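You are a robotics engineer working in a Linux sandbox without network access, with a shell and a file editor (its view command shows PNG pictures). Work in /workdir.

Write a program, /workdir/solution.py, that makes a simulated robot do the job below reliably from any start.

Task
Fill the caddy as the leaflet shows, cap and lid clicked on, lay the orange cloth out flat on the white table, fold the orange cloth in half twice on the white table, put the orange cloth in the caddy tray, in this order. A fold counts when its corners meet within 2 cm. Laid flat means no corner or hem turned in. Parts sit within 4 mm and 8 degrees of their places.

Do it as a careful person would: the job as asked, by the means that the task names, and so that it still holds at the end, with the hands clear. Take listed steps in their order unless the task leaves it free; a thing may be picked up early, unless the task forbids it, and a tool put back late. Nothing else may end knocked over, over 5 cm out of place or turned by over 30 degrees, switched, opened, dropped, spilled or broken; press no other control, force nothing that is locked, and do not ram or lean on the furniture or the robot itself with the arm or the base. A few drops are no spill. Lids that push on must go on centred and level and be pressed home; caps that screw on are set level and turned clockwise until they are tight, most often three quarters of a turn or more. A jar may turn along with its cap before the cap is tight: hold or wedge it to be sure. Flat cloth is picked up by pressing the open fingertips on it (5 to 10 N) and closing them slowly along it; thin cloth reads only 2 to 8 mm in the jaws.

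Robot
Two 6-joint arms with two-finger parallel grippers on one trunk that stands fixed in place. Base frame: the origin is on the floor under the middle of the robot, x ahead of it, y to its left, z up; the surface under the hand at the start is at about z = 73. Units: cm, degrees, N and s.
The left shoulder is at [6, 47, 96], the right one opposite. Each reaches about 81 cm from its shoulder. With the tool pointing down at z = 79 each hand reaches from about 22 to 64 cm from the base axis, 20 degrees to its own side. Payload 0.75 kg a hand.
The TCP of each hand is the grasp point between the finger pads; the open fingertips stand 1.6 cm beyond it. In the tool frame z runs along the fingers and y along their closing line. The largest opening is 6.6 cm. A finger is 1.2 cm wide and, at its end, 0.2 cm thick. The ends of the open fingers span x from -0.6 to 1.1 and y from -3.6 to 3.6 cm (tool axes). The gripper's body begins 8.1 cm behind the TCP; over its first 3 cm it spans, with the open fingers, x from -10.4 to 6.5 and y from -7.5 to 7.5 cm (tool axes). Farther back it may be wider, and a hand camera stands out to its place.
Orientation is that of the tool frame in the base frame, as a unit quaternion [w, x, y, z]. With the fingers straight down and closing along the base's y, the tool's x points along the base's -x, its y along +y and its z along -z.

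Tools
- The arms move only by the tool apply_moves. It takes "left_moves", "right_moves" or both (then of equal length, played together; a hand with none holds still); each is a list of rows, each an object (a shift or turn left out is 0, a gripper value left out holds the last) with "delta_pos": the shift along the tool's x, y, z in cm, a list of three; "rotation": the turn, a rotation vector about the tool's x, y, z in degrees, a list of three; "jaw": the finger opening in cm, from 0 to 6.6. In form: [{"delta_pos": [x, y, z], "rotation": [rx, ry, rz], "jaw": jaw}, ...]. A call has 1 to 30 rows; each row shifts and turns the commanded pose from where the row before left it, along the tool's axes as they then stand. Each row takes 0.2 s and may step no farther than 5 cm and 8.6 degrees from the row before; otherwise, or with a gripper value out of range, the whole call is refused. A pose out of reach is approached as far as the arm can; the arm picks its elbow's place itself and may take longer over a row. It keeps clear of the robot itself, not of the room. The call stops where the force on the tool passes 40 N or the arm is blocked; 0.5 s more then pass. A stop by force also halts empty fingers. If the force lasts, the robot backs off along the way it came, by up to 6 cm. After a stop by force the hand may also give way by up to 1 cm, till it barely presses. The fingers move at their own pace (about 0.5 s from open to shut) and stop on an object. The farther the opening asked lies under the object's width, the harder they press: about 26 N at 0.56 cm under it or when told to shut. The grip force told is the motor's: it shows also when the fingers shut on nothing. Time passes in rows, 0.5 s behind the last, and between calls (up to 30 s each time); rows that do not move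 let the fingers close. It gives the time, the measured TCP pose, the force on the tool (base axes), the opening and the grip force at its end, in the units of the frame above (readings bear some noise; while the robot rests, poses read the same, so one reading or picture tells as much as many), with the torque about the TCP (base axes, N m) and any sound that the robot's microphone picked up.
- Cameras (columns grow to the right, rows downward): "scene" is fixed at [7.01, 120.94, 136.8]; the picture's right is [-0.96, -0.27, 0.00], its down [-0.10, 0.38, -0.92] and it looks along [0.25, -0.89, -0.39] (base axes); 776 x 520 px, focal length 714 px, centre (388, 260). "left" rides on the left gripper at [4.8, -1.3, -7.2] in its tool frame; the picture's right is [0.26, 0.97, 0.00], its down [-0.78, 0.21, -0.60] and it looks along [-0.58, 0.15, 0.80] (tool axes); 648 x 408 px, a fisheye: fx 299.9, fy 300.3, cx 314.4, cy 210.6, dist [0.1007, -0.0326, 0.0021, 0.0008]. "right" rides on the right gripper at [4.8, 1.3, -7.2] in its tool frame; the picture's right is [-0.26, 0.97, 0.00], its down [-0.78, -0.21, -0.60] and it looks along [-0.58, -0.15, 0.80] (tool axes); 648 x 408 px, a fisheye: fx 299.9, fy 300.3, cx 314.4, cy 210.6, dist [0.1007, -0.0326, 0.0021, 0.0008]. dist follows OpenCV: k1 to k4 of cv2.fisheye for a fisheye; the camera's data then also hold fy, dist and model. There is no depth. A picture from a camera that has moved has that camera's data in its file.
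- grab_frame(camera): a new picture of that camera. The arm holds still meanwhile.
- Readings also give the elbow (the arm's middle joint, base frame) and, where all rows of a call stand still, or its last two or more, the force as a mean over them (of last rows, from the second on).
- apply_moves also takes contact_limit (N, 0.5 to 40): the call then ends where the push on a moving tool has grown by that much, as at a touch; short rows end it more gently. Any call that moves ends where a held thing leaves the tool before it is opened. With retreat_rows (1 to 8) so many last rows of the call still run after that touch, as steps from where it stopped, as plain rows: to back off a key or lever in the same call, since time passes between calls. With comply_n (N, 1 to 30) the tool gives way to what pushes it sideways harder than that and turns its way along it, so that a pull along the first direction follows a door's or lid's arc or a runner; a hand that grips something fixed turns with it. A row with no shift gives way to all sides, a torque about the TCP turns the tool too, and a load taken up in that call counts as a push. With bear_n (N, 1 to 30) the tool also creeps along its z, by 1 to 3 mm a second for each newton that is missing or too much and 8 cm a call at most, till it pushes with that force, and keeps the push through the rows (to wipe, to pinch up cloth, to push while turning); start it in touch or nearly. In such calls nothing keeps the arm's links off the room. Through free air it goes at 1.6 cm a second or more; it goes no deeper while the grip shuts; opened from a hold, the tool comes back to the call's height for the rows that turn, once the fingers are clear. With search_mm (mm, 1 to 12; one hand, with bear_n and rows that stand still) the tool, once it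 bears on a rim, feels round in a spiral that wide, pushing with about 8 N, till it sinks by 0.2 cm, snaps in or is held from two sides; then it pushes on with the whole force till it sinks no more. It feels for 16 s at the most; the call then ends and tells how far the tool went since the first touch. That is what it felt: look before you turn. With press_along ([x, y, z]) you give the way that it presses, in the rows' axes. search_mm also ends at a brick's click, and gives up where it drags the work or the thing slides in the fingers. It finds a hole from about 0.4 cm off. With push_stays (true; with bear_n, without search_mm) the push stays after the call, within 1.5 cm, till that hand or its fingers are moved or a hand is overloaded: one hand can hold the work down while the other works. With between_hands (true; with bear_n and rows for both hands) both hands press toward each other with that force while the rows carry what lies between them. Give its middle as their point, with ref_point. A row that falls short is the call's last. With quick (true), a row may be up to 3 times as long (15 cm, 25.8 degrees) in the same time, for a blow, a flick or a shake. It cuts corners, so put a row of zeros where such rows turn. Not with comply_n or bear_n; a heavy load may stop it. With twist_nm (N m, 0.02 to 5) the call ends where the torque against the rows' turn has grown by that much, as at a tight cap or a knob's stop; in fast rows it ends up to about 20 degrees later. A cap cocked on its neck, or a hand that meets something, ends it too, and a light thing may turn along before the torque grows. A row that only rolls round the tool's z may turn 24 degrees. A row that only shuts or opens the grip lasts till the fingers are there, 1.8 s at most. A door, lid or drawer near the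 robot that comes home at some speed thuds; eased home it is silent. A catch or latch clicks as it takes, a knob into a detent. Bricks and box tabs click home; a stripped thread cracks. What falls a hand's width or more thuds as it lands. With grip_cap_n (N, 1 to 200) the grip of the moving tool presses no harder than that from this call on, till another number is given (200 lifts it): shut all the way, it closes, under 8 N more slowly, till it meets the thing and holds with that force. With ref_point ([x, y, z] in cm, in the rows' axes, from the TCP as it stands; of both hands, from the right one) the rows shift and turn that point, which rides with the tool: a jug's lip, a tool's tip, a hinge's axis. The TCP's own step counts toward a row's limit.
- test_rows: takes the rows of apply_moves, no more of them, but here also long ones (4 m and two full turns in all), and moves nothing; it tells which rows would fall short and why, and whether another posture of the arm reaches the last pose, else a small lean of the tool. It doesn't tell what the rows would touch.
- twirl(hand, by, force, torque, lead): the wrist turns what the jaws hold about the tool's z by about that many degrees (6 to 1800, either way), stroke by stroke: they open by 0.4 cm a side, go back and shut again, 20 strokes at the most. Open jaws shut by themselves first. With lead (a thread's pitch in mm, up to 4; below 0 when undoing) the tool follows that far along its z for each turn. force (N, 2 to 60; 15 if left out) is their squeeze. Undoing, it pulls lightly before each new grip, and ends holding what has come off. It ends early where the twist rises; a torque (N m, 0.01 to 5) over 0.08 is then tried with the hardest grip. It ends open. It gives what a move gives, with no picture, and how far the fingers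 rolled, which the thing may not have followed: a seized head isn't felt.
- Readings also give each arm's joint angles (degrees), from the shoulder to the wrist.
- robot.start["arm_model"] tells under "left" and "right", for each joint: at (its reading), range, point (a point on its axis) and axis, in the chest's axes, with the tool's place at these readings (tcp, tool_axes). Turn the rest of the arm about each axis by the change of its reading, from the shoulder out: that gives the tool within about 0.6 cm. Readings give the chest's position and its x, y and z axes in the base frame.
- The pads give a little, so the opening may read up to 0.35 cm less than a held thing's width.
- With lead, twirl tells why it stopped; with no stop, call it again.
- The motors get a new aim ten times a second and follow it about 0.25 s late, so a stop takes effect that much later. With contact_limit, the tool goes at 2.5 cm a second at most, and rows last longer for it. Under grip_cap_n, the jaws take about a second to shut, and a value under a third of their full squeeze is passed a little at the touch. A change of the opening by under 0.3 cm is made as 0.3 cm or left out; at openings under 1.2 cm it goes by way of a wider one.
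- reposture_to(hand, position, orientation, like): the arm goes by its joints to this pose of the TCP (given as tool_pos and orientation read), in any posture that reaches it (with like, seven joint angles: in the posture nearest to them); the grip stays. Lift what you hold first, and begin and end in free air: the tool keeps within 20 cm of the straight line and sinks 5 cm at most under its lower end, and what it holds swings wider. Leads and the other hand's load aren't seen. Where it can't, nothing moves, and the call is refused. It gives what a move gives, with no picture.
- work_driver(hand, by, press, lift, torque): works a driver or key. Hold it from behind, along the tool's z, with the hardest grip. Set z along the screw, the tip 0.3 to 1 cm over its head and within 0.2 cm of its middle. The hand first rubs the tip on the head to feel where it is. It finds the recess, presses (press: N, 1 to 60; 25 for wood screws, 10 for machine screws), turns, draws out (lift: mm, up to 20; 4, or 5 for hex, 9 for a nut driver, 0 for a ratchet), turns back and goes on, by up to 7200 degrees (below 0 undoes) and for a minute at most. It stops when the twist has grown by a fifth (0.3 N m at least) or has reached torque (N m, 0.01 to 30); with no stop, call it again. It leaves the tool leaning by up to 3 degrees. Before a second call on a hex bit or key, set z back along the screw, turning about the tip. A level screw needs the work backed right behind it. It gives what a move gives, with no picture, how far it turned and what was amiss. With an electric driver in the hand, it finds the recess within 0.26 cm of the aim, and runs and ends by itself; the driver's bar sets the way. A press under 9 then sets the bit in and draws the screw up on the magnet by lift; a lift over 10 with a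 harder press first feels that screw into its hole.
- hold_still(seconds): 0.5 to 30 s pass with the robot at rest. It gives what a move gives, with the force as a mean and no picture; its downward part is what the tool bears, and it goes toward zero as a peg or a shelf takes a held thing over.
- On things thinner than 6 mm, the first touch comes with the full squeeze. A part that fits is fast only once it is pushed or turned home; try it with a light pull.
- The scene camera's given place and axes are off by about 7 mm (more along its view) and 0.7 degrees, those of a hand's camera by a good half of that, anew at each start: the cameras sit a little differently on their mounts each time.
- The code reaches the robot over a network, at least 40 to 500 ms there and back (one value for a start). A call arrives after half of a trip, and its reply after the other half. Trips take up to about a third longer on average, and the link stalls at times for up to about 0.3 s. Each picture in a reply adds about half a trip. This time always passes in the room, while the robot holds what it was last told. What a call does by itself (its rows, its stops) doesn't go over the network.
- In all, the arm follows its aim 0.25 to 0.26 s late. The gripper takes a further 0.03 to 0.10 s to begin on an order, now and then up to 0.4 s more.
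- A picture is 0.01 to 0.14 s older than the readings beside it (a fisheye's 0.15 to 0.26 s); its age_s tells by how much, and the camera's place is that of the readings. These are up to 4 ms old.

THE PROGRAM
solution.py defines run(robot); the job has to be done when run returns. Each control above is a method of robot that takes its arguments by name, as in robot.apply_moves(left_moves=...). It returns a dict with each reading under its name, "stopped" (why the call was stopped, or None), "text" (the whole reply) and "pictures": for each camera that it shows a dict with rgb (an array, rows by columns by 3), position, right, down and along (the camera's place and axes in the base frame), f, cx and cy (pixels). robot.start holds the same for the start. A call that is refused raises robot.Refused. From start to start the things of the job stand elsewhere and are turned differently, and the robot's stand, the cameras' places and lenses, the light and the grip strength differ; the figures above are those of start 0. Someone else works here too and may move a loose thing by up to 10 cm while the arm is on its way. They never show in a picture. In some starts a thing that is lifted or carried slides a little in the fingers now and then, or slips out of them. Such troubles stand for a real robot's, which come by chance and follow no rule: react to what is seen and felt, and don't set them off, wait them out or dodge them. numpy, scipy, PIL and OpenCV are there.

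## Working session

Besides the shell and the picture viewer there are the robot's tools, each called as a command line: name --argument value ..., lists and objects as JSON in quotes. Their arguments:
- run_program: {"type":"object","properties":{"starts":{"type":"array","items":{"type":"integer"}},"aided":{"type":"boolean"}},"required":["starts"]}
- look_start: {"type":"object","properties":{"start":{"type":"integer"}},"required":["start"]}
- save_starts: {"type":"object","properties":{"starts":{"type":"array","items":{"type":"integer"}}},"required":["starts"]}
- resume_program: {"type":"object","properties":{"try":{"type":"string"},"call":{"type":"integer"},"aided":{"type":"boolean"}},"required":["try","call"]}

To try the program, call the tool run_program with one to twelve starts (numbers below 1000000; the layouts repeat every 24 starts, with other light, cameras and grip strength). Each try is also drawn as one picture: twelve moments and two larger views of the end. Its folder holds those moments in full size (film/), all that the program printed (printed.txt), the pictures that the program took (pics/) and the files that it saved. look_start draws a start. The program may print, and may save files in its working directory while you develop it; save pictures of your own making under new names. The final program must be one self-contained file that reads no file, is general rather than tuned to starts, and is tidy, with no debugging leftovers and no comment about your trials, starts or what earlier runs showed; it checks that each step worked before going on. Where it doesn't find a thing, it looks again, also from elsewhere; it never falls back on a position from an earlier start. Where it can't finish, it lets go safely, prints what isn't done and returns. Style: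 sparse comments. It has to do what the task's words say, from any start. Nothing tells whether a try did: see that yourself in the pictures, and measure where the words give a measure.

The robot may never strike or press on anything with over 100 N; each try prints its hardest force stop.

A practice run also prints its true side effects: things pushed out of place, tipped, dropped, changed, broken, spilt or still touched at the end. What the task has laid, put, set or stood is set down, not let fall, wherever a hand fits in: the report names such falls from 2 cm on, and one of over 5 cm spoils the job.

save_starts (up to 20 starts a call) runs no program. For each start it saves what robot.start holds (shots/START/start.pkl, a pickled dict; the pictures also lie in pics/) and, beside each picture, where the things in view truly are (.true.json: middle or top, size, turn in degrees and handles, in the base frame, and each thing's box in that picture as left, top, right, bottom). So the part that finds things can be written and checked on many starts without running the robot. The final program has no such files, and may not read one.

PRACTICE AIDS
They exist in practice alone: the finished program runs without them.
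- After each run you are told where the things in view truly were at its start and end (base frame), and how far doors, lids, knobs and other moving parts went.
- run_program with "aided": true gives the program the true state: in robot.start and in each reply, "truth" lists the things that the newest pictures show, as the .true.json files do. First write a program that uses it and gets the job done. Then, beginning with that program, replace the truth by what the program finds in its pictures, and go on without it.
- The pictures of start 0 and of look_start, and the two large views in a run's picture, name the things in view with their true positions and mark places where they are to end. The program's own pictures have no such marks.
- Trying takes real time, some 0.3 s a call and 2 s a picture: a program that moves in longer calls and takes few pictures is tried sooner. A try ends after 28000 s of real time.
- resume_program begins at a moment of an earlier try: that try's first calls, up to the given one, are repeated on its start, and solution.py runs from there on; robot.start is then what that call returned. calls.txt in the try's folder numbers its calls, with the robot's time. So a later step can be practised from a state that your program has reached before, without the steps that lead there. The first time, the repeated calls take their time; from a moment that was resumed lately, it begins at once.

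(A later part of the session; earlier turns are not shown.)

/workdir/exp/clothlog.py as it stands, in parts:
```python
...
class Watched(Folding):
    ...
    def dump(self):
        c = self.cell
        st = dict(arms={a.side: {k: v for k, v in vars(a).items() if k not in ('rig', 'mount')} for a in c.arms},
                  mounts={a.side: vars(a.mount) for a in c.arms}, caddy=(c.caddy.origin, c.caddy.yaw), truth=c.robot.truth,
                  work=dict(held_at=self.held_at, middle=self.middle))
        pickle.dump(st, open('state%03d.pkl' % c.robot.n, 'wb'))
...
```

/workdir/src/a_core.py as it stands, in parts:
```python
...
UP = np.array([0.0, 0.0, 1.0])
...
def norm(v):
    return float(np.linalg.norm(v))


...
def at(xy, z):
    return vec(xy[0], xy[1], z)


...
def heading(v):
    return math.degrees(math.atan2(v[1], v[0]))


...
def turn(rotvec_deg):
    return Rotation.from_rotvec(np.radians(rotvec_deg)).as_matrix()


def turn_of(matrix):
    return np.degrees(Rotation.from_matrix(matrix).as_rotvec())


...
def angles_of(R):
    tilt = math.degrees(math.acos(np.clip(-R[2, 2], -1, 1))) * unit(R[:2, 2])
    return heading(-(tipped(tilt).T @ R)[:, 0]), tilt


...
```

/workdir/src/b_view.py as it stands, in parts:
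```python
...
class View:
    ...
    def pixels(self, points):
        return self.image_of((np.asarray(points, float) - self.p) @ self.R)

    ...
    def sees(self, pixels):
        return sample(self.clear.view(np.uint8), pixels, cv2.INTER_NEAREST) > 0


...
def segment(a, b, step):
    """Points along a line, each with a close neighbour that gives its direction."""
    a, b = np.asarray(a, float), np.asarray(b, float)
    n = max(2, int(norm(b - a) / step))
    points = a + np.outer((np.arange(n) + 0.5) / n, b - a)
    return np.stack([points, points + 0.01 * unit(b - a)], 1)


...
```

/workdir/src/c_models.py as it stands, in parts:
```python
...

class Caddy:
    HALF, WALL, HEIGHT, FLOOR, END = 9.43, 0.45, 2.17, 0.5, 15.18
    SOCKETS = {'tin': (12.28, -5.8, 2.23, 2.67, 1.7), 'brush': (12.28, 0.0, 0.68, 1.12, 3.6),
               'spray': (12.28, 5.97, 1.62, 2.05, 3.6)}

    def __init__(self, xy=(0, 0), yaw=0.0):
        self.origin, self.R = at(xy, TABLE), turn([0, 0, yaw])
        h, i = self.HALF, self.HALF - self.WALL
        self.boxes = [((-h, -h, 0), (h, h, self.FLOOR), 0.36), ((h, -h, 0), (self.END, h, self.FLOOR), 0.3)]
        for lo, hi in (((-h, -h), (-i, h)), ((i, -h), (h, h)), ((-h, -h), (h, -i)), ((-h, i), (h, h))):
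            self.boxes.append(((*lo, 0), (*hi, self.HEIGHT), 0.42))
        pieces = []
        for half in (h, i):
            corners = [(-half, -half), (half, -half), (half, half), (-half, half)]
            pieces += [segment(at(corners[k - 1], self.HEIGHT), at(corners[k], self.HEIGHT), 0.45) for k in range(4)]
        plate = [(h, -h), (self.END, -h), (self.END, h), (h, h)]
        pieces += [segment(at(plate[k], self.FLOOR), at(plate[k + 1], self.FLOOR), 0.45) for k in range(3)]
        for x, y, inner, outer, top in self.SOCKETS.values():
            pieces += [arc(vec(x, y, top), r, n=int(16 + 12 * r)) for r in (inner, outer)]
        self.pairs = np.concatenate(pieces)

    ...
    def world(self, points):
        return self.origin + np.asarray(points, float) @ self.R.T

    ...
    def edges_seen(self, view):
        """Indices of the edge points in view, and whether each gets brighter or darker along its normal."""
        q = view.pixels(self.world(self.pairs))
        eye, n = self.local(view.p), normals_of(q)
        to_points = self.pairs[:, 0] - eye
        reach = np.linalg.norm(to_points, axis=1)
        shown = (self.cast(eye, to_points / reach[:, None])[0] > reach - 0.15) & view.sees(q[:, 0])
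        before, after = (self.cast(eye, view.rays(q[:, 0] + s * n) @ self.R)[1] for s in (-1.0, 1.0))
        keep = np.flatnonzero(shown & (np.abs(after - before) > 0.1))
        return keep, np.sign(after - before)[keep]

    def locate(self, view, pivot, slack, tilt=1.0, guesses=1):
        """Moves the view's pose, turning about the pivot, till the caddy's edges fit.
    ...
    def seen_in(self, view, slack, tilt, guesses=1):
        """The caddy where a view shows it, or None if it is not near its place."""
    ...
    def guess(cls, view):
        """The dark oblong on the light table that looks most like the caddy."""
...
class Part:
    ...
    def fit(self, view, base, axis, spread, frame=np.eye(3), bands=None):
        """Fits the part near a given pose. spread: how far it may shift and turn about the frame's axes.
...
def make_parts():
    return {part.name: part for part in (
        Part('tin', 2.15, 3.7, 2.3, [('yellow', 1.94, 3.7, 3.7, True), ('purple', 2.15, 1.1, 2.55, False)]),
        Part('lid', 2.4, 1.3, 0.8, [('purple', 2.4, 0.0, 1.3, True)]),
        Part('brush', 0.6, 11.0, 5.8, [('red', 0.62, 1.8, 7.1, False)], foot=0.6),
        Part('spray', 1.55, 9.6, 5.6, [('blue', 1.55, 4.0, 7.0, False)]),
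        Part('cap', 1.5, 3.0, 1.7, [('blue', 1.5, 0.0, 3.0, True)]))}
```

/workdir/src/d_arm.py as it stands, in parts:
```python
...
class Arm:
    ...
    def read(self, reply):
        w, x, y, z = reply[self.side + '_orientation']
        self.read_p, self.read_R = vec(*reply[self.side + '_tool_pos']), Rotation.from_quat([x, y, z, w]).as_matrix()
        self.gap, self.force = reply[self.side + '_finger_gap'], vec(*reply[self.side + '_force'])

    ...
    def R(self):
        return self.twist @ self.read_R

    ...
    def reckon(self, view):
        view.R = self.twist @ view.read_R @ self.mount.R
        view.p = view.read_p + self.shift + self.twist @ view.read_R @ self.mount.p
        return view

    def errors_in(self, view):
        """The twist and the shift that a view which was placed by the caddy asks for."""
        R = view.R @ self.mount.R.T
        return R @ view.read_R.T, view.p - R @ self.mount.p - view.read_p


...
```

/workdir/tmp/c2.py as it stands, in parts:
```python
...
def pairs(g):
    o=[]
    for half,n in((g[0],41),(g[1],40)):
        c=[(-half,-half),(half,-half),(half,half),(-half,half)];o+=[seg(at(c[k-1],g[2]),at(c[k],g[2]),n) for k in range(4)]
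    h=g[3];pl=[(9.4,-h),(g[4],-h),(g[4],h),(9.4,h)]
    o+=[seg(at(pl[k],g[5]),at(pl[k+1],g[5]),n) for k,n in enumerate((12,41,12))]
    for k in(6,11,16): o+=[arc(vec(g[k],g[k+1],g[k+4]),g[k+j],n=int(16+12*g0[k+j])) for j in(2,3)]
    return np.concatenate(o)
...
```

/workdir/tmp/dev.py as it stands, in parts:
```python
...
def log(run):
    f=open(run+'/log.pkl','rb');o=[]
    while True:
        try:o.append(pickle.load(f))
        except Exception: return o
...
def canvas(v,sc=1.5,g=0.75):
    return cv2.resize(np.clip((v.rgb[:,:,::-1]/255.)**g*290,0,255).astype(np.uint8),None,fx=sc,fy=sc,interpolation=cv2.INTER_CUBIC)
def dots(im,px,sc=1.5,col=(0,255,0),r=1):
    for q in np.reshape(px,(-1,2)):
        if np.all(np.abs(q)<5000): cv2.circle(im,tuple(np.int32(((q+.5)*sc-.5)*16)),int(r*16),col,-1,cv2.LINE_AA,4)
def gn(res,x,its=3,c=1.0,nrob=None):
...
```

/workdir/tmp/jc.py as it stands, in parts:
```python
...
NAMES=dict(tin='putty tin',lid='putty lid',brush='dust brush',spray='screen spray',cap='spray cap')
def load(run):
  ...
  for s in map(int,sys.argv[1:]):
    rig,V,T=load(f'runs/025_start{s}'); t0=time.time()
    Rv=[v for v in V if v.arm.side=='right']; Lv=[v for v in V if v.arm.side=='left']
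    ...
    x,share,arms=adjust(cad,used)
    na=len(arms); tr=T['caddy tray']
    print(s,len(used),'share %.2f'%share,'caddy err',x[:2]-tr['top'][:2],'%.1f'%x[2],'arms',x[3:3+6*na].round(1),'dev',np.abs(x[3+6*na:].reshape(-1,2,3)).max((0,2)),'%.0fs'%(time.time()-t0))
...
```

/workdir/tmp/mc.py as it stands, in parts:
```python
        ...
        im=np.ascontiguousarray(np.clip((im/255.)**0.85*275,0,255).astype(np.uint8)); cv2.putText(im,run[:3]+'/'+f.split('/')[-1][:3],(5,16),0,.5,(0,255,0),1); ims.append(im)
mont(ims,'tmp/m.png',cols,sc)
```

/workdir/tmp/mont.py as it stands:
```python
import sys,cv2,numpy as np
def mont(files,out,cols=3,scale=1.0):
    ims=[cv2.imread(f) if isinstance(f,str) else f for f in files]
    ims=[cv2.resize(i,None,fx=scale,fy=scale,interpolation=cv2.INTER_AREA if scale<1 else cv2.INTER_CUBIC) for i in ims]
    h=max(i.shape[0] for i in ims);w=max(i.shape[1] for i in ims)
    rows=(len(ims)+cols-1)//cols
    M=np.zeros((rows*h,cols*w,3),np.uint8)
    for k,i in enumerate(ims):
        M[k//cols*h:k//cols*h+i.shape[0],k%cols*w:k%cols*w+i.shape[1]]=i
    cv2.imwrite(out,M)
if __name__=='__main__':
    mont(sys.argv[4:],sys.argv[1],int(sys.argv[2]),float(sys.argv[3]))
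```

```bash
cd /workdir; cat > tmp/jv.py <<'E'
from jc import *
ims=[]
for s in map(int,sys.argv[1:]):
    rig,V,T=load(f'runs/025_start{s}')
    Rv=[v for v in V if v.arm.side=='right']
    seen=Caddy.guess(Rv[0]).seen_in(Rv[0],3,3.5,8)
    if seen is None: Rv=Rv[1:]; seen=Caddy.guess(Rv[0]).seen_in(Rv[0],3,3.5,8)
    cad=Caddy(seen.origin,seen.yaw); rig.right.twist=cad.R@seen.R.T
    print(s,'seen',seen.origin,seen.yaw,turn_of(rig.right.twist),'mount',rig.right.mount.share)
    for v in Rv[:3]:
        v.arm.reckon(v); im=canvas(v,2); dots(im,v.pixels(cad.world(cad.pairs[:,0])),2,(0,0,255),0.7)
        sh,cn=cad.locate(v,v.read_p,3,3.5,8); t,sf=v.arm.errors_in(v); print('   %.2f'%sh,cn,turn_of(t),sf)
        keep,sg=cad.edges_seen(v); q=v.pixels(cad.world(cad.pairs[keep,0])); dots(im,q,2,(0,255,0),0.8)
        c=np.int32(np.clip(q.mean(0)*2-(260,210),0,(1296-520,816-420))); ims.append(im[c[1]:c[1]+420,c[0]:c[0]+520])
mont(ims,'tmp/m.png',3,1)
E
python3 tmp/jv.py 7 2 22
```

```text
7 seen [ 45.87 -44.25  73.58] -1.297024203793134 [5.67 0.89 0.05] mount 0.9069767441860465
   0.77 340 [5.72 0.95 0.03] [ 0.48 -2.96  0.68]
   0.68 217 [ 3.86  3.52 -0.67] [-1.36 -1.15  0.72]
   0.79 347 [ 3.22 -3.9  -0.28] [ 0.8  -4.38  0.64]
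2 seen [ 49.78 -28.63  71.86] -4.299923016061497 [-3.8   1.52 -0.04] mount 0.9883720930232558
   0.64 313 [-3.9   1.53 -0.07] [0.88 2.21 0.93]
   0.60 210 [-5.46  0.52 -1.03] [0.22 4.7  1.9 ]
   0.74 331 [-2.39  1.47  1.05] [-2.    2.7  -0.91]
22 seen [ 47.11 -31.    72.85] 3.9536003229748413 [2.26 3.67 0.08] mount 0.9069767441860465
   0.83 370 [2.13 3.67 0.03] [ 2.01 -1.24  0.21]
   0.68 177 [-0.81  3.04 -1.07] [-1.13 -0.82  2.1 ]
   0.77 351 [ 4.4   3.84 -0.4 ] [ 2.83 -1.86  0.16]
```

View /workdir/tmp/m.png

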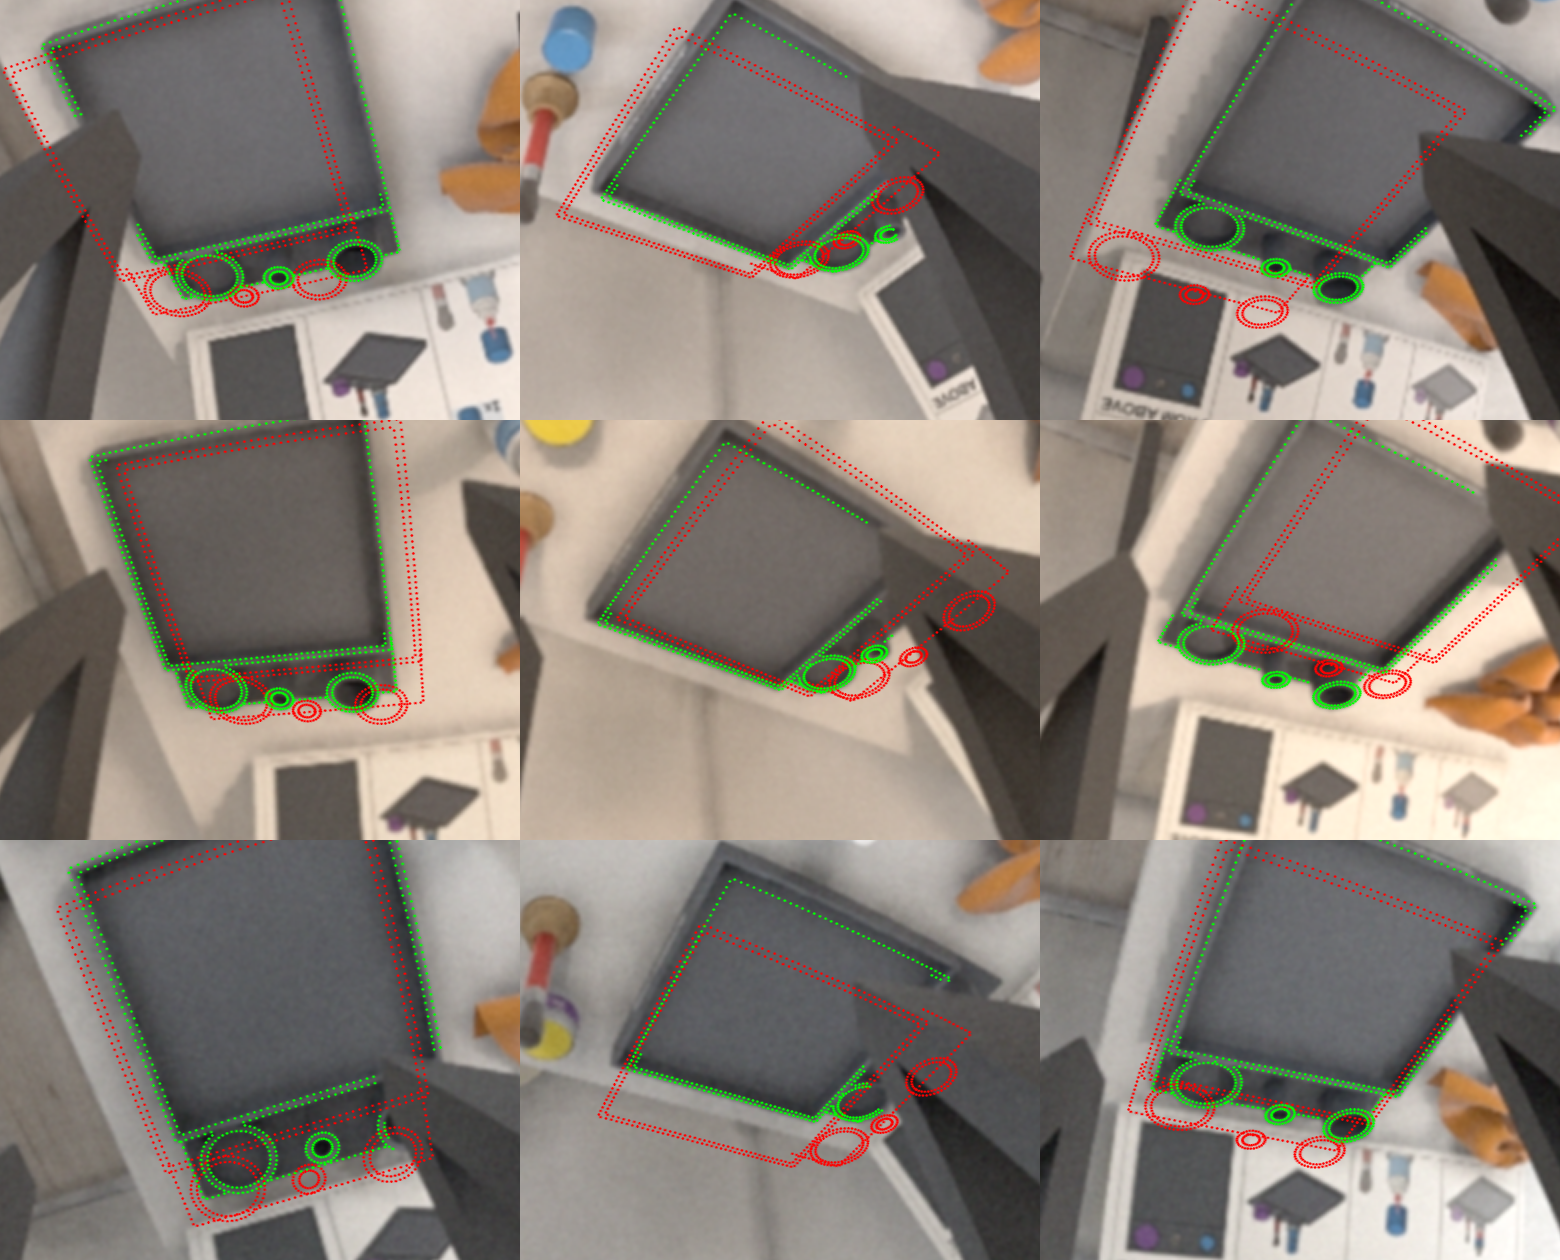

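```bash
cd /workdir; python3 - <<'E'
p='src/c_models.py'; s=open(p).read()
old=s[s.index("        plate = [(h, -h)"):s.index("        for x, y, inner, outer, top in self.SOCKETS.values():\n            pieces")]
new='''        plate = [(h, -h), (self.END, -h), (self.END, h), (h, h)]
        pieces += [segment(at(plate[k], self.FLOOR), at(plate[k + 1], self.FLOOR), 0.45) for k in range(3)]
        foot = [(self.END, h), (-h, h), (-h, -h), (self.END, -h)]
        pieces += [segment(at(foot[k], 0.02), at(foot[k + 1], 0.02), 0.45) for k in range(3)]
'''
s=s.replace(old,new)
s=s.replace("keep = np.flatnonzero(shown & (np.abs(after - before) > 0.1))","keep = np.flatnonzero(shown & (np.abs(after - before) > np.where(reach < FAR, 0.1, 0.4)))")
s=s.replace("class Caddy:\n","FAR = 24\n\n\nclass Caddy:\n")
open(p,'w').write(s)
p='tmp/jc.py'; s=open(p).read()
s=s.replace("cn>80","cn>50"); open(p,'w').write(s)
E
export OMP_NUM_THREADS=1 OPENBLAS_NUM_THREADS=1; python3 tmp/jc.py 0 1 2 4 5 7 > tmp/o1.txt & python3 tmp/jc.py 12 13 16 19 21 22 > tmp/o2.txt; wait; cat tmp/o1.txt tmp/o2.txt; python3 tmp/jv.py 7 2 22
```

```text
0 4 share 0.75 caddy err [ 1.18 -0.97] -3.0 arms [ 0.  -0.   0.4  4.8 -0.8 -6.6] dev [0.34 0.4 ] 2s
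    parts r mean [1.27 0.14] sd [0.9  0.42] n11
1 5 share 0.93 caddy err [ 0.06 -0.58] -0.8 arms [-0.   0.3  0.1 -2.1  3.7  2.3  0.  -0.3  0.5  0.5  2.1  0.3] dev [0.34 0.46] 2s
    parts l mean [-0.05 -0.43] sd [0.06 0.06] n5 r mean [ 0.11 -0.36] sd [0.25 0.39] n13
2 4 share 0.82 caddy err [0.48 0.97] 4.0 arms [-0.   0.   0.4 -4.7 -0.   8.4] dev [0.24 0.34] 2s
    parts r mean [-0.62 -0.3 ] sd [0.72 0.52] n17
4 4 share 0.78 caddy err [ 0.19 -0.19] 1.5 arms [-0.   0.   0.2 -4.2 -1.9  6.5] dev [0.22 0.3 ] 2s
    parts r mean [-0.1  -0.34] sd [0.38 0.42] n16
5 5 share 0.92 caddy err [ 0.1  -0.37] -0.8 arms [-0.   0.3  0.1 -0.9  2.1  3.   0.  -0.3  0.1 -1.4  0.6  4.9] dev [0.19 0.34] 3s
    parts l mean [-0.06 -0.41] sd [0.05 0.15] n5 r mean [ 0.11 -0.31] sd [0.24 0.34] n10
7 5 share 0.58 caddy err [ 0.95 -2.29] -9.5 arms [ 0.   0.   0.   0.6 -4.2 -4.9 -0.  -0.   0.   7.5 -2.7 -7.7] dev [0.29 0.33] 2s
    parts l mean [0.15 0.28] sd [0.82 0.38] n5 r mean [2.43 0.47] sd [1.45 1.2 ] n16
12 4 share 0.83 caddy err [0.48 0.11] -0.0 arms [-0.  -0.  -0.1  1.5 -3.  -1.4] dev [0.47 0.6 ] 2s
    parts r mean [0.22 0.94] sd [0.1  0.92] n7
13 5 share 0.90 caddy err [ 0.23 -0.11] 0.1 arms [-0.   0.1  0.1  0.7 -1.9  3.2  0.  -0.1  0.6  0.1  1.2 -0.4] dev [0.19 0.32] 2s
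    parts l mean [-0.18 -0.92] sd [0.08 0.5 ] n5 r mean [0.07 0.11] sd [0.12 0.29] n17
16 5 share 0.89 caddy err [ 0.51 -0.33] 0.9 arms [-0.1  0.4  0.   1.4 -0.6 -2.9  0.1 -0.4  0.3 -1.4 -0.3  2.6] dev [0.16 0.12] 2s
    parts l mean [ 0.56 -0.16] sd [0.43 0.3 ] n6 r mean [ 0.24 -0.48] sd [0.26 0.19] n16
19 4 share 0.79 caddy err [0.43 0.29] 1.7 arms [-0.   0.   0.2 -2.3 -0.7  2.5] dev [0.12 0.12] 2s
    parts r mean [ 0.07 -0.11] sd [0.35 0.35] n18
21 5 share 0.87 caddy err [ 0.5  -0.37] 1.3 arms [-0.1  0.1  0.1 -1.5  2.1  1.2  0.1 -0.1  0.1 -1.9 -4.3  2.4] dev [0.76 1.04] 2s
    parts l mean [ 0.17 -0.3 ] sd [0.23 0.38] n7 r mean [ 0.29 -0.67] sd [0.47 1.42] n15
22 4 share 0.78 caddy err [ 0.4  -0.07] -0.6 arms [ 0.  -0.   0.9  1.8  3.3 -5. ] dev [0.77 0.93] 2s
    parts r mean [0.35 0.35] sd [0.48 1.23] n17
7 seen [ 46.16 -44.41  72.76] -1.2786050985497022 [7.13 2.43 0.16] mount 0.9069767441860465
   0.91 166 [7.49 2.41 0.18] [ 1.26 -4.07  2.13]
   0.95 144 [4.3  3.97 0.43] [-0.05 -3.25 -0.05]
   0.60 125 [-0.66 -3.32 -5.51] [-0.95 -0.56  3.06]
2 seen [ 49.83 -28.64  71.73] -4.477012623088371 [-3.82  1.57 -0.04] mount 0.9883720930232558
   0.94 248 [-3.96  1.56 -0.09] [0.91 2.26 1.06]
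   0.99 172 [-4.56  0.15 -0.32] [1.27 2.44 0.73]
   0.96 198 [-2.05  2.07  1.09] [-2.24  2.2  -0.07]
22 seen [ 47.6  -31.    71.38] 3.7105222339598845 [1.84 6.62 0.13] mount 0.9069767441860465
   0.88 137 [1.96 6.81 0.1 ] [ 3.95 -1.2   1.76]
   0.99 162 [-1.05  2.64 -0.81] [ 1.19 -2.73 -0.21]
   0.88 187 [ 2.92  3.91 -0.65] [ 3.14 -1.29  1.07]
```

```bash
cd /workdir; cat > tmp/pe.py <<'E'
from jc import *
rows=[]
for run in sys.argv[2:]:
    rig,V,T=load(run); tr=T['caddy tray']; cad=Caddy(tr['top'][:2],tr['yaw']+90); P=make_parts()
    for side in ('right','left'):
      arm=getattr(rig,side); have=False; VV=[v for v in V if v.arm is arm]
      if side=='left': VV=VV[1:]+VV[:1]
      for v in VV:
        arm.reckon(v); b=v.R,v.p
        sh,cn=cad.locate(v,v.read_p,0.5,1.5 if have else 3.5,8); pts=[];px=[]
        if sh>0.6 and cn>60:
            keep,_=cad.edges_seen(v); c=cad.world(cad.pairs[keep[::len(keep)//6],0]); pts+=list(c); px+=list(v.pixels(c))
        else:
            v.R,v.p=b
            if not have: continue
        n0=len(pts)
        for n in P:
            t=T[NAMES[n]]; base=at(t['centre'],73+P[n].foot); m=UP*(P[n].bands[0][2]+P[n].bands[0][3])/2
            if not v.sees(v.pixels((base+m)[None]))[0] or norm(base-v.p)>60: continue
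            b2,_,s2=P[n].fit(v,base,UP,[1.2,1.2,.1,.1,.1,.1])
            if s2>0.55: pts.append(base+m); px.append(v.pixels((b2+m)[None])[0])
        if len(pts)-n0<(2 if n0 else 4): continue
        pts,px=np.array(pts),np.array(px)
        def res(x):
            R=turn(x[3:])@v.read_R; v.R=R@arm.mount.R; v.p=v.read_p+x[:3]+R@arm.mount.p
            return (v.pixels(pts)-px).ravel()
        t,s=arm.errors_in(v); x,r,sd=gn(res,np.r_[s,turn_of(t)],4); res(x)
        if sd[3:].max()<1.2 and np.abs(r).mean()<0.8:
            have=True; arm.twist=turn(x[3:]); rows.append((run,side,v.n,v.read_p,v.read_R,x,sd,np.abs(r).mean()))
pickle.dump(rows,open(sys.argv[1],'wb'))
E
export OMP_NUM_THREADS=1 OPENBLAS_NUM_THREADS=1; python3 tmp/pe.py tmp/pe1.pkl runs/025_start{0,1,2,4,5,7} runs/004_start{0,1} & python3 tmp/pe.py tmp/pe2.pkl runs/025_start{12,13,16,19,21,22} runs/004_start12; wait; python3 - <<'E'
import sys; sys.path.insert(0,'tmp')
from dev import *
np.set_printoptions(precision=1,floatmode='fixed',sign=' ')
rows=pickle.load(open('tmp/pe1.pkl','rb'))+pickle.load(open('tmp/pe2.pkl','rb'))
for run,side,n,p,R,x,sd,r in rows:
    if run[-7:] in ('_start0','_start2','_start7','start22','start21'):
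        yaw,tilt=angles_of(R); print(run[5:],side[0],n,p.round().astype(int),'%4.0f'%yaw,tilt.round().astype(int),'|',x[:3],x[3:],'sd %.1f'%sd[3:].max())
E
```

```text
025_start0 r 0 [ 36 -21 101]    0 [-1 -1] | [-0.3  1.4  0.4] [ 2.1  0.7 -4.3] sd 0.9
025_start0 r 6 [ 32 -40 100]   39 [ 10   4] | [-0.1 -0.0  0.5] [ 4.6 -1.0 -4.1] sd 0.9
025_start0 r 9 [ 30 -27 106]    0 [ 0  0] | [-0.4  1.1  0.4] [ 3.2  0.6 -3.5] sd 0.7
025_start0 r 16 [ 30 -27 106]    0 [ 0  0] | [-0.5  1.1  0.5] [ 3.0  0.5 -3.7] sd 0.6
025_start0 r 21 [ 32 -40 101]   40 [ 9  4] | [-0.1 -0.1  0.4] [ 4.7 -1.1 -4.1] sd 0.9
025_start2 r 0 [ 36 -22 104]    0 [-1 -1] | [ 0.3 -0.3  0.2] [-4.3  0.3  4.7] sd 0.6
025_start2 r 4 [ 33 -14 101]  -47 [11 -7] | [ 0.7  0.1  0.3] [-5.4  0.1  4.1] sd 0.6
025_start2 r 6 [ 34 -46 100]   39 [ 10  13] | [-0.6 -0.1 -0.3] [-2.8  1.4  5.4] sd 0.5
025_start2 r 9 [ 34 -31 106]    0 [ 0  0] | [-0.0 -0.4  0.1] [-4.1  0.5  4.6] sd 0.5
025_start2 r 11 [ 34 -14 101]  -47 [11 -7] | [ 0.6  0.1  0.3] [-5.4 -0.0  4.1] sd 0.6
025_start2 r 14 [ 33 -46 100]   40 [ 10  13] | [-0.6 -0.1 -0.4] [-2.7  1.1  5.5] sd 0.5
025_start2 r 16 [ 34 -31 106]   -0 [ 0  0] | [ 0.1 -0.5  0.1] [-3.9  0.7  4.7] sd 0.6
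025_start2 r 19 [ 34 -14 101]  -47 [11 -7] | [ 0.6  0.1  0.2] [-5.5  0.1  4.2] sd 0.6
025_start2 r 21 [ 33 -46 100]   40 [ 10  13] | [-0.6 -0.1 -0.4] [-2.8  1.2  5.5] sd 0.5
025_start2 l 0 [  29    5  105]   -0 [-1  1] | [-0.1  0.1  0.1] [-2.8  3.0  1.9] sd 0.9
025_start7 r 9 [ 28 -44 106]    0 [ 0  0] | [-0.3  0.8  0.2] [ 5.2 -2.0  2.2] sd 0.6
025_start7 r 15 [ 29 -54 102]   40 [ 12   4] | [ 0.2  0.0  0.4] [ 2.8 -4.5  1.1] sd 0.5
025_start7 l 17 [ 30  -8 102]  -65 [ 11 -23] | [-0.1  0.3 -0.1] [-0.2  0.1  0.2] sd 0.6
025_start7 l 20 [ 32  -3 106]    2 [  2 -15] | [ 0.0  0.1  0.5] [ 0.3  0.1 -0.3] sd 0.7
004_start0 r 0 [ 36 -21 101]    0 [-1 -1] | [-0.3  1.4  0.4] [ 2.1  0.7 -4.3] sd 0.9
004_start0 r 8 [ 36 -25 104]   -0 [ 0  0] | [-0.9  1.1  0.4] [ 3.1 -0.6 -3.8] sd 1.0
004_start0 r 26 [ 52 -27  91]  169 [19 -4] | [-0.0  0.2  0.5] [ 4.5  0.3 -4.3] sd 0.8
004_start0 r 31 [ 30 -25  97]   -0 [ 0  0] | [-0.3  0.9  0.9] [ 3.0  1.2 -4.4] sd 0.4
004_start0 r 35 [ 30 -11  97]   90 [ 0  0] | [-0.9  0.5  0.0] [ 3.7  0.7 -4.2] sd 0.8
004_start0 r 38 [ 35 -25 104]    1 [ 0  0] | [-0.3  0.9  0.6] [ 3.2  0.5 -3.7] sd 0.6
004_start0 l 2 [  40    7  104]  -19 [ 0  0] | [ 1.2  0.0 -0.4] [ 0.1  1.1 -3.3] sd 0.9
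025_start21 r 4 [ 34 -14 102]  -46 [ 6 -9] | [-0.1  1.0  0.2] [-0.1 -4.2  1.9] sd 0.7
025_start21 r 6 [ 36 -44 101]   38 [ 4  5] | [-0.2 -0.3 -0.2] [-3.0 -3.6  1.1] sd 0.6
025_start21 r 11 [ 34 -13 102]  -46 [ 5 -9] | [-0.0  1.0  0.1] [-0.2 -4.2  1.9] sd 0.7
025_start21 r 14 [ 36 -43 101]   37 [ 3  5] | [-0.2 -0.2 -0.1] [-3.1 -3.6  1.1] sd 0.6
025_start21 r 24 [ 32  -9 104]    3 [-9  0] | [-0.3  0.5 -0.0] [ 0.6 -4.5  0.8] sd 0.7
025_start21 r 26 [ 32 -34 105]    2 [-9  1] | [-0.2  0.0 -0.5] [-1.9 -4.9  0.7] sd 0.7
025_start21 l 18 [ 30  -8 102]  -47 [ 14 -15] | [-0.1  0.5  0.1] [-0.9  1.9  0.1] sd 0.5
025_start21 l 20 [  32    7  105]    3 [-5  0] | [ 0.2  0.5  0.0] [-2.0  2.2 -0.1] sd 0.7
025_start21 l 0 [  29    4  106]   -0 [-1  1] | [ 0.4  0.6  0.1] [-1.6  2.5 -0.2] sd 0.7
025_start22 r 4 [ 29 -13 102]  -47 [ 13 -13] | [ 0.1 -0.8 -0.1] [-0.7  2.9 -4.5] sd 0.6
025_start22 r 9 [ 30 -31 106]    0 [ 0  0] | [-0.5 -0.0  0.3] [ 1.1  3.4 -4.0] sd 0.6
025_start22 r 11 [ 29 -12 101]  -47 [ 15 -12] | [ 0.4 -0.9  0.3] [-0.2  3.6 -4.9] sd 0.6
025_start22 r 14 [ 33 -39 102]   38 [ 10   4] | [ 0.1 -0.8  1.5] [ 3.6  4.9 -4.1] sd 0.8
025_start22 r 16 [ 31 -30 106]   -0 [ 0  0] | [-0.9 -0.4 -0.1] [ 1.6  2.5 -3.8] sd 0.7
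025_start22 r 19 [ 30 -12 102]  -47 [ 14 -12] | [-0.1 -0.9  0.1] [-0.4  2.7 -4.5] sd 0.7
```

```bash
cd /workdir; cat > tmp/em.py <<'E'
from dev import *
np.set_printoptions(precision=1,floatmode='fixed',sign=' ')
rows=pickle.load(open('tmp/pe1.pkl','rb'))+pickle.load(open('tmp/pe2.pkl','rb'))
def jac(start,side,q):
    m=start['arm_model'][side]; R=np.eye(3); t=np.zeros(3); ax=[];pt=[]
    for a0,p,a,qq in zip(m['at'],m['point'],m['axis'],q):
        a=R@np.array(a);p=R@np.array(p)+t; ax.append(a);pt.append(p)
        Q=turn(a*(qq-a0)); R=Q@R; t=Q@(t-p)+p
    tcp=R@np.array(m['tcp'])+t
    return np.array([np.r_[np.radians(np.cross(a,tcp-p)),a] for a,p in zip(ax,pt)]).T[:,[0,1,3,4,5,6]]
groups={}
for r in rows: groups.setdefault((r[0][-7:].strip('_'),r[1]),[]).append(r)
cache={}
tot={}
for key,G in groups.items():
    data=[]
    for run,side,n,p,R,x,sd,_ in G:
        if run not in cache: cache[run]=log(run)
        e=min((e[3] for e in cache[run] if side+'_tool_pos' in e[3]),key=lambda r:norm(np.array(r[side+'_tool_pos'])-p))
        if any(norm(p-d[3])<3 and norm(R-d[4])<0.1 for d in data): continue
        data.append((jac(cache[run][0][3],side,e[side+'_joint angles']),x,sd,p,R))
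    if len(data)<4: continue
    out=[]
    for model in ('const','azim','Jw','J','J+c'):
        A=[];b=[]
        for J,x,sd,p,R in data:
            if model=='const': M=np.eye(6)
            elif model=='azim':
                Z=turn([0,0,heading(J[3:,1])]); M=np.block([[Z,0*Z],[0*Z,Z]])
            elif model=='Jw': M=np.block([[np.eye(3),np.zeros((3,6))],[np.zeros((3,3)),J[3:]]])
            elif model=='J': M=J
            else: M=np.c_[np.eye(6)[:,:3],J]
            A.append(M);b.append(x)
        A=np.vstack(A);b=np.concatenate(b); w=np.tile([2,2,2,1,1,1],len(data))
        c=np.linalg.solve((A*w[:,None]).T@(A*w[:,None])+0.01*np.eye(A.shape[1]),(A*w[:,None]).T@(b*w)); r=(b-A@c).reshape(-1,6)
        out.append('%s %.2f/%.2f'%(model,np.sqrt((r[:,:3]**2).mean()),np.sqrt((r[:,3:]**2).mean())))
        if model=='J': cj=c
    print(key,len(data),' '.join(out),cj)
E
python3 tmp/em.py; python3 -c "
import pickle;s=pickle.load(open('/workdir/shots/0/start.pkl','rb'));print(s['arm_model']['right'])"
```

```text
('start0', 'right') 7 const 0.36/0.66 azim 0.35/0.61 Jw 0.36/0.48 J 0.35/0.49 J+c 0.29/0.49 [-0.1 -0.8  0.1  2.8 -1.0  3.5]
('start1', 'right') 10 const 0.18/0.63 azim 0.18/0.51 Jw 0.18/0.39 J 0.17/0.39 J+c 0.16/0.39 [-0.8  0.6 -1.3  1.6  2.1 -2.0]
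('start2', 'right') 4 const 0.33/0.65 azim 0.27/0.78 Jw 0.33/0.28 J 0.25/0.44 J+c 0.13/0.34 [ 0.9  1.5 -1.9 -3.0  3.1 -3.6]
('start5', 'right') 5 const 0.19/0.33 azim 0.19/0.43 Jw 0.19/0.24 J 0.22/0.32 J+c 0.19/0.28 [-0.3  0.9 -1.5  0.0  2.0 -5.9]
('start12', 'right') 7 const 0.33/0.52 azim 0.34/0.52 Jw 0.33/0.52 J 0.33/0.52 J+c 0.30/0.52 [ 1.3 -1.1  1.1 -1.1 -2.2  2.9]
('start13', 'right') 6 const 0.19/0.64 azim 0.21/0.48 Jw 0.19/0.47 J 0.22/0.48 J+c 0.18/0.47 [-0.1  0.4 -0.6  0.6  1.1  0.2]
('start16', 'right') 7 const 0.18/0.29 azim 0.17/0.26 Jw 0.18/0.24 J 0.16/0.25 J+c 0.13/0.25 [-0.1 -0.1 -0.2 -0.6  0.7 -1.7]
('start19', 'right') 4 const 0.47/0.79 azim 0.47/0.77 Jw 0.47/0.73 J 0.47/0.80 J+c 0.44/0.77 [ 0.9  1.1 -2.0 -1.7  2.3  0.2]
('start21', 'right') 4 const 0.32/0.90 azim 0.35/0.41 Jw 0.32/0.31 J 0.19/0.38 J+c 0.11/0.35 [ 2.1 -1.9  2.5 -3.3 -3.8  1.0]
{'at': [40.85, 8.78, 0.0, 89.05, 0.02, 83.35, 40.57], 'range': [[-175.0, 175.0], [-104.0, 70.0], [0.0, 0.0], [2.0, 178.0], [-175.0, 175.0], [-105.0, 126.0], [-175.0, 175.0]], 'point': [[6.0, -47.0, -4.81], [6.0, -47.0, 0.0], [6.0, -47.0, 0.0], [13.92, -40.16, 28.74], [28.9, -27.2, 26.02], [36.4, -20.72, 24.65], [36.23, -20.85, 14.18]], 'axis': [[0.0, 0.0, 1.0], [-0.6541, 0.7564, 0.0], [0.0, 0.0, 0.0], [-0.6541, 0.7564, 0.0], [0.7494, 0.648, -0.1362], [-0.654, 0.7565, 0.0003], [-0.0157, -0.0131, -0.9998]], 'slides': [False, False, False, False, False, False, False], 'tcp': [36.09, -20.98, 4.68], 'tool_axes': [[-0.9999, -0.004, 0.015], [-0.0042, 0.9999, -0.0131], [-0.0149, -0.0131, -0.9998]]}
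```

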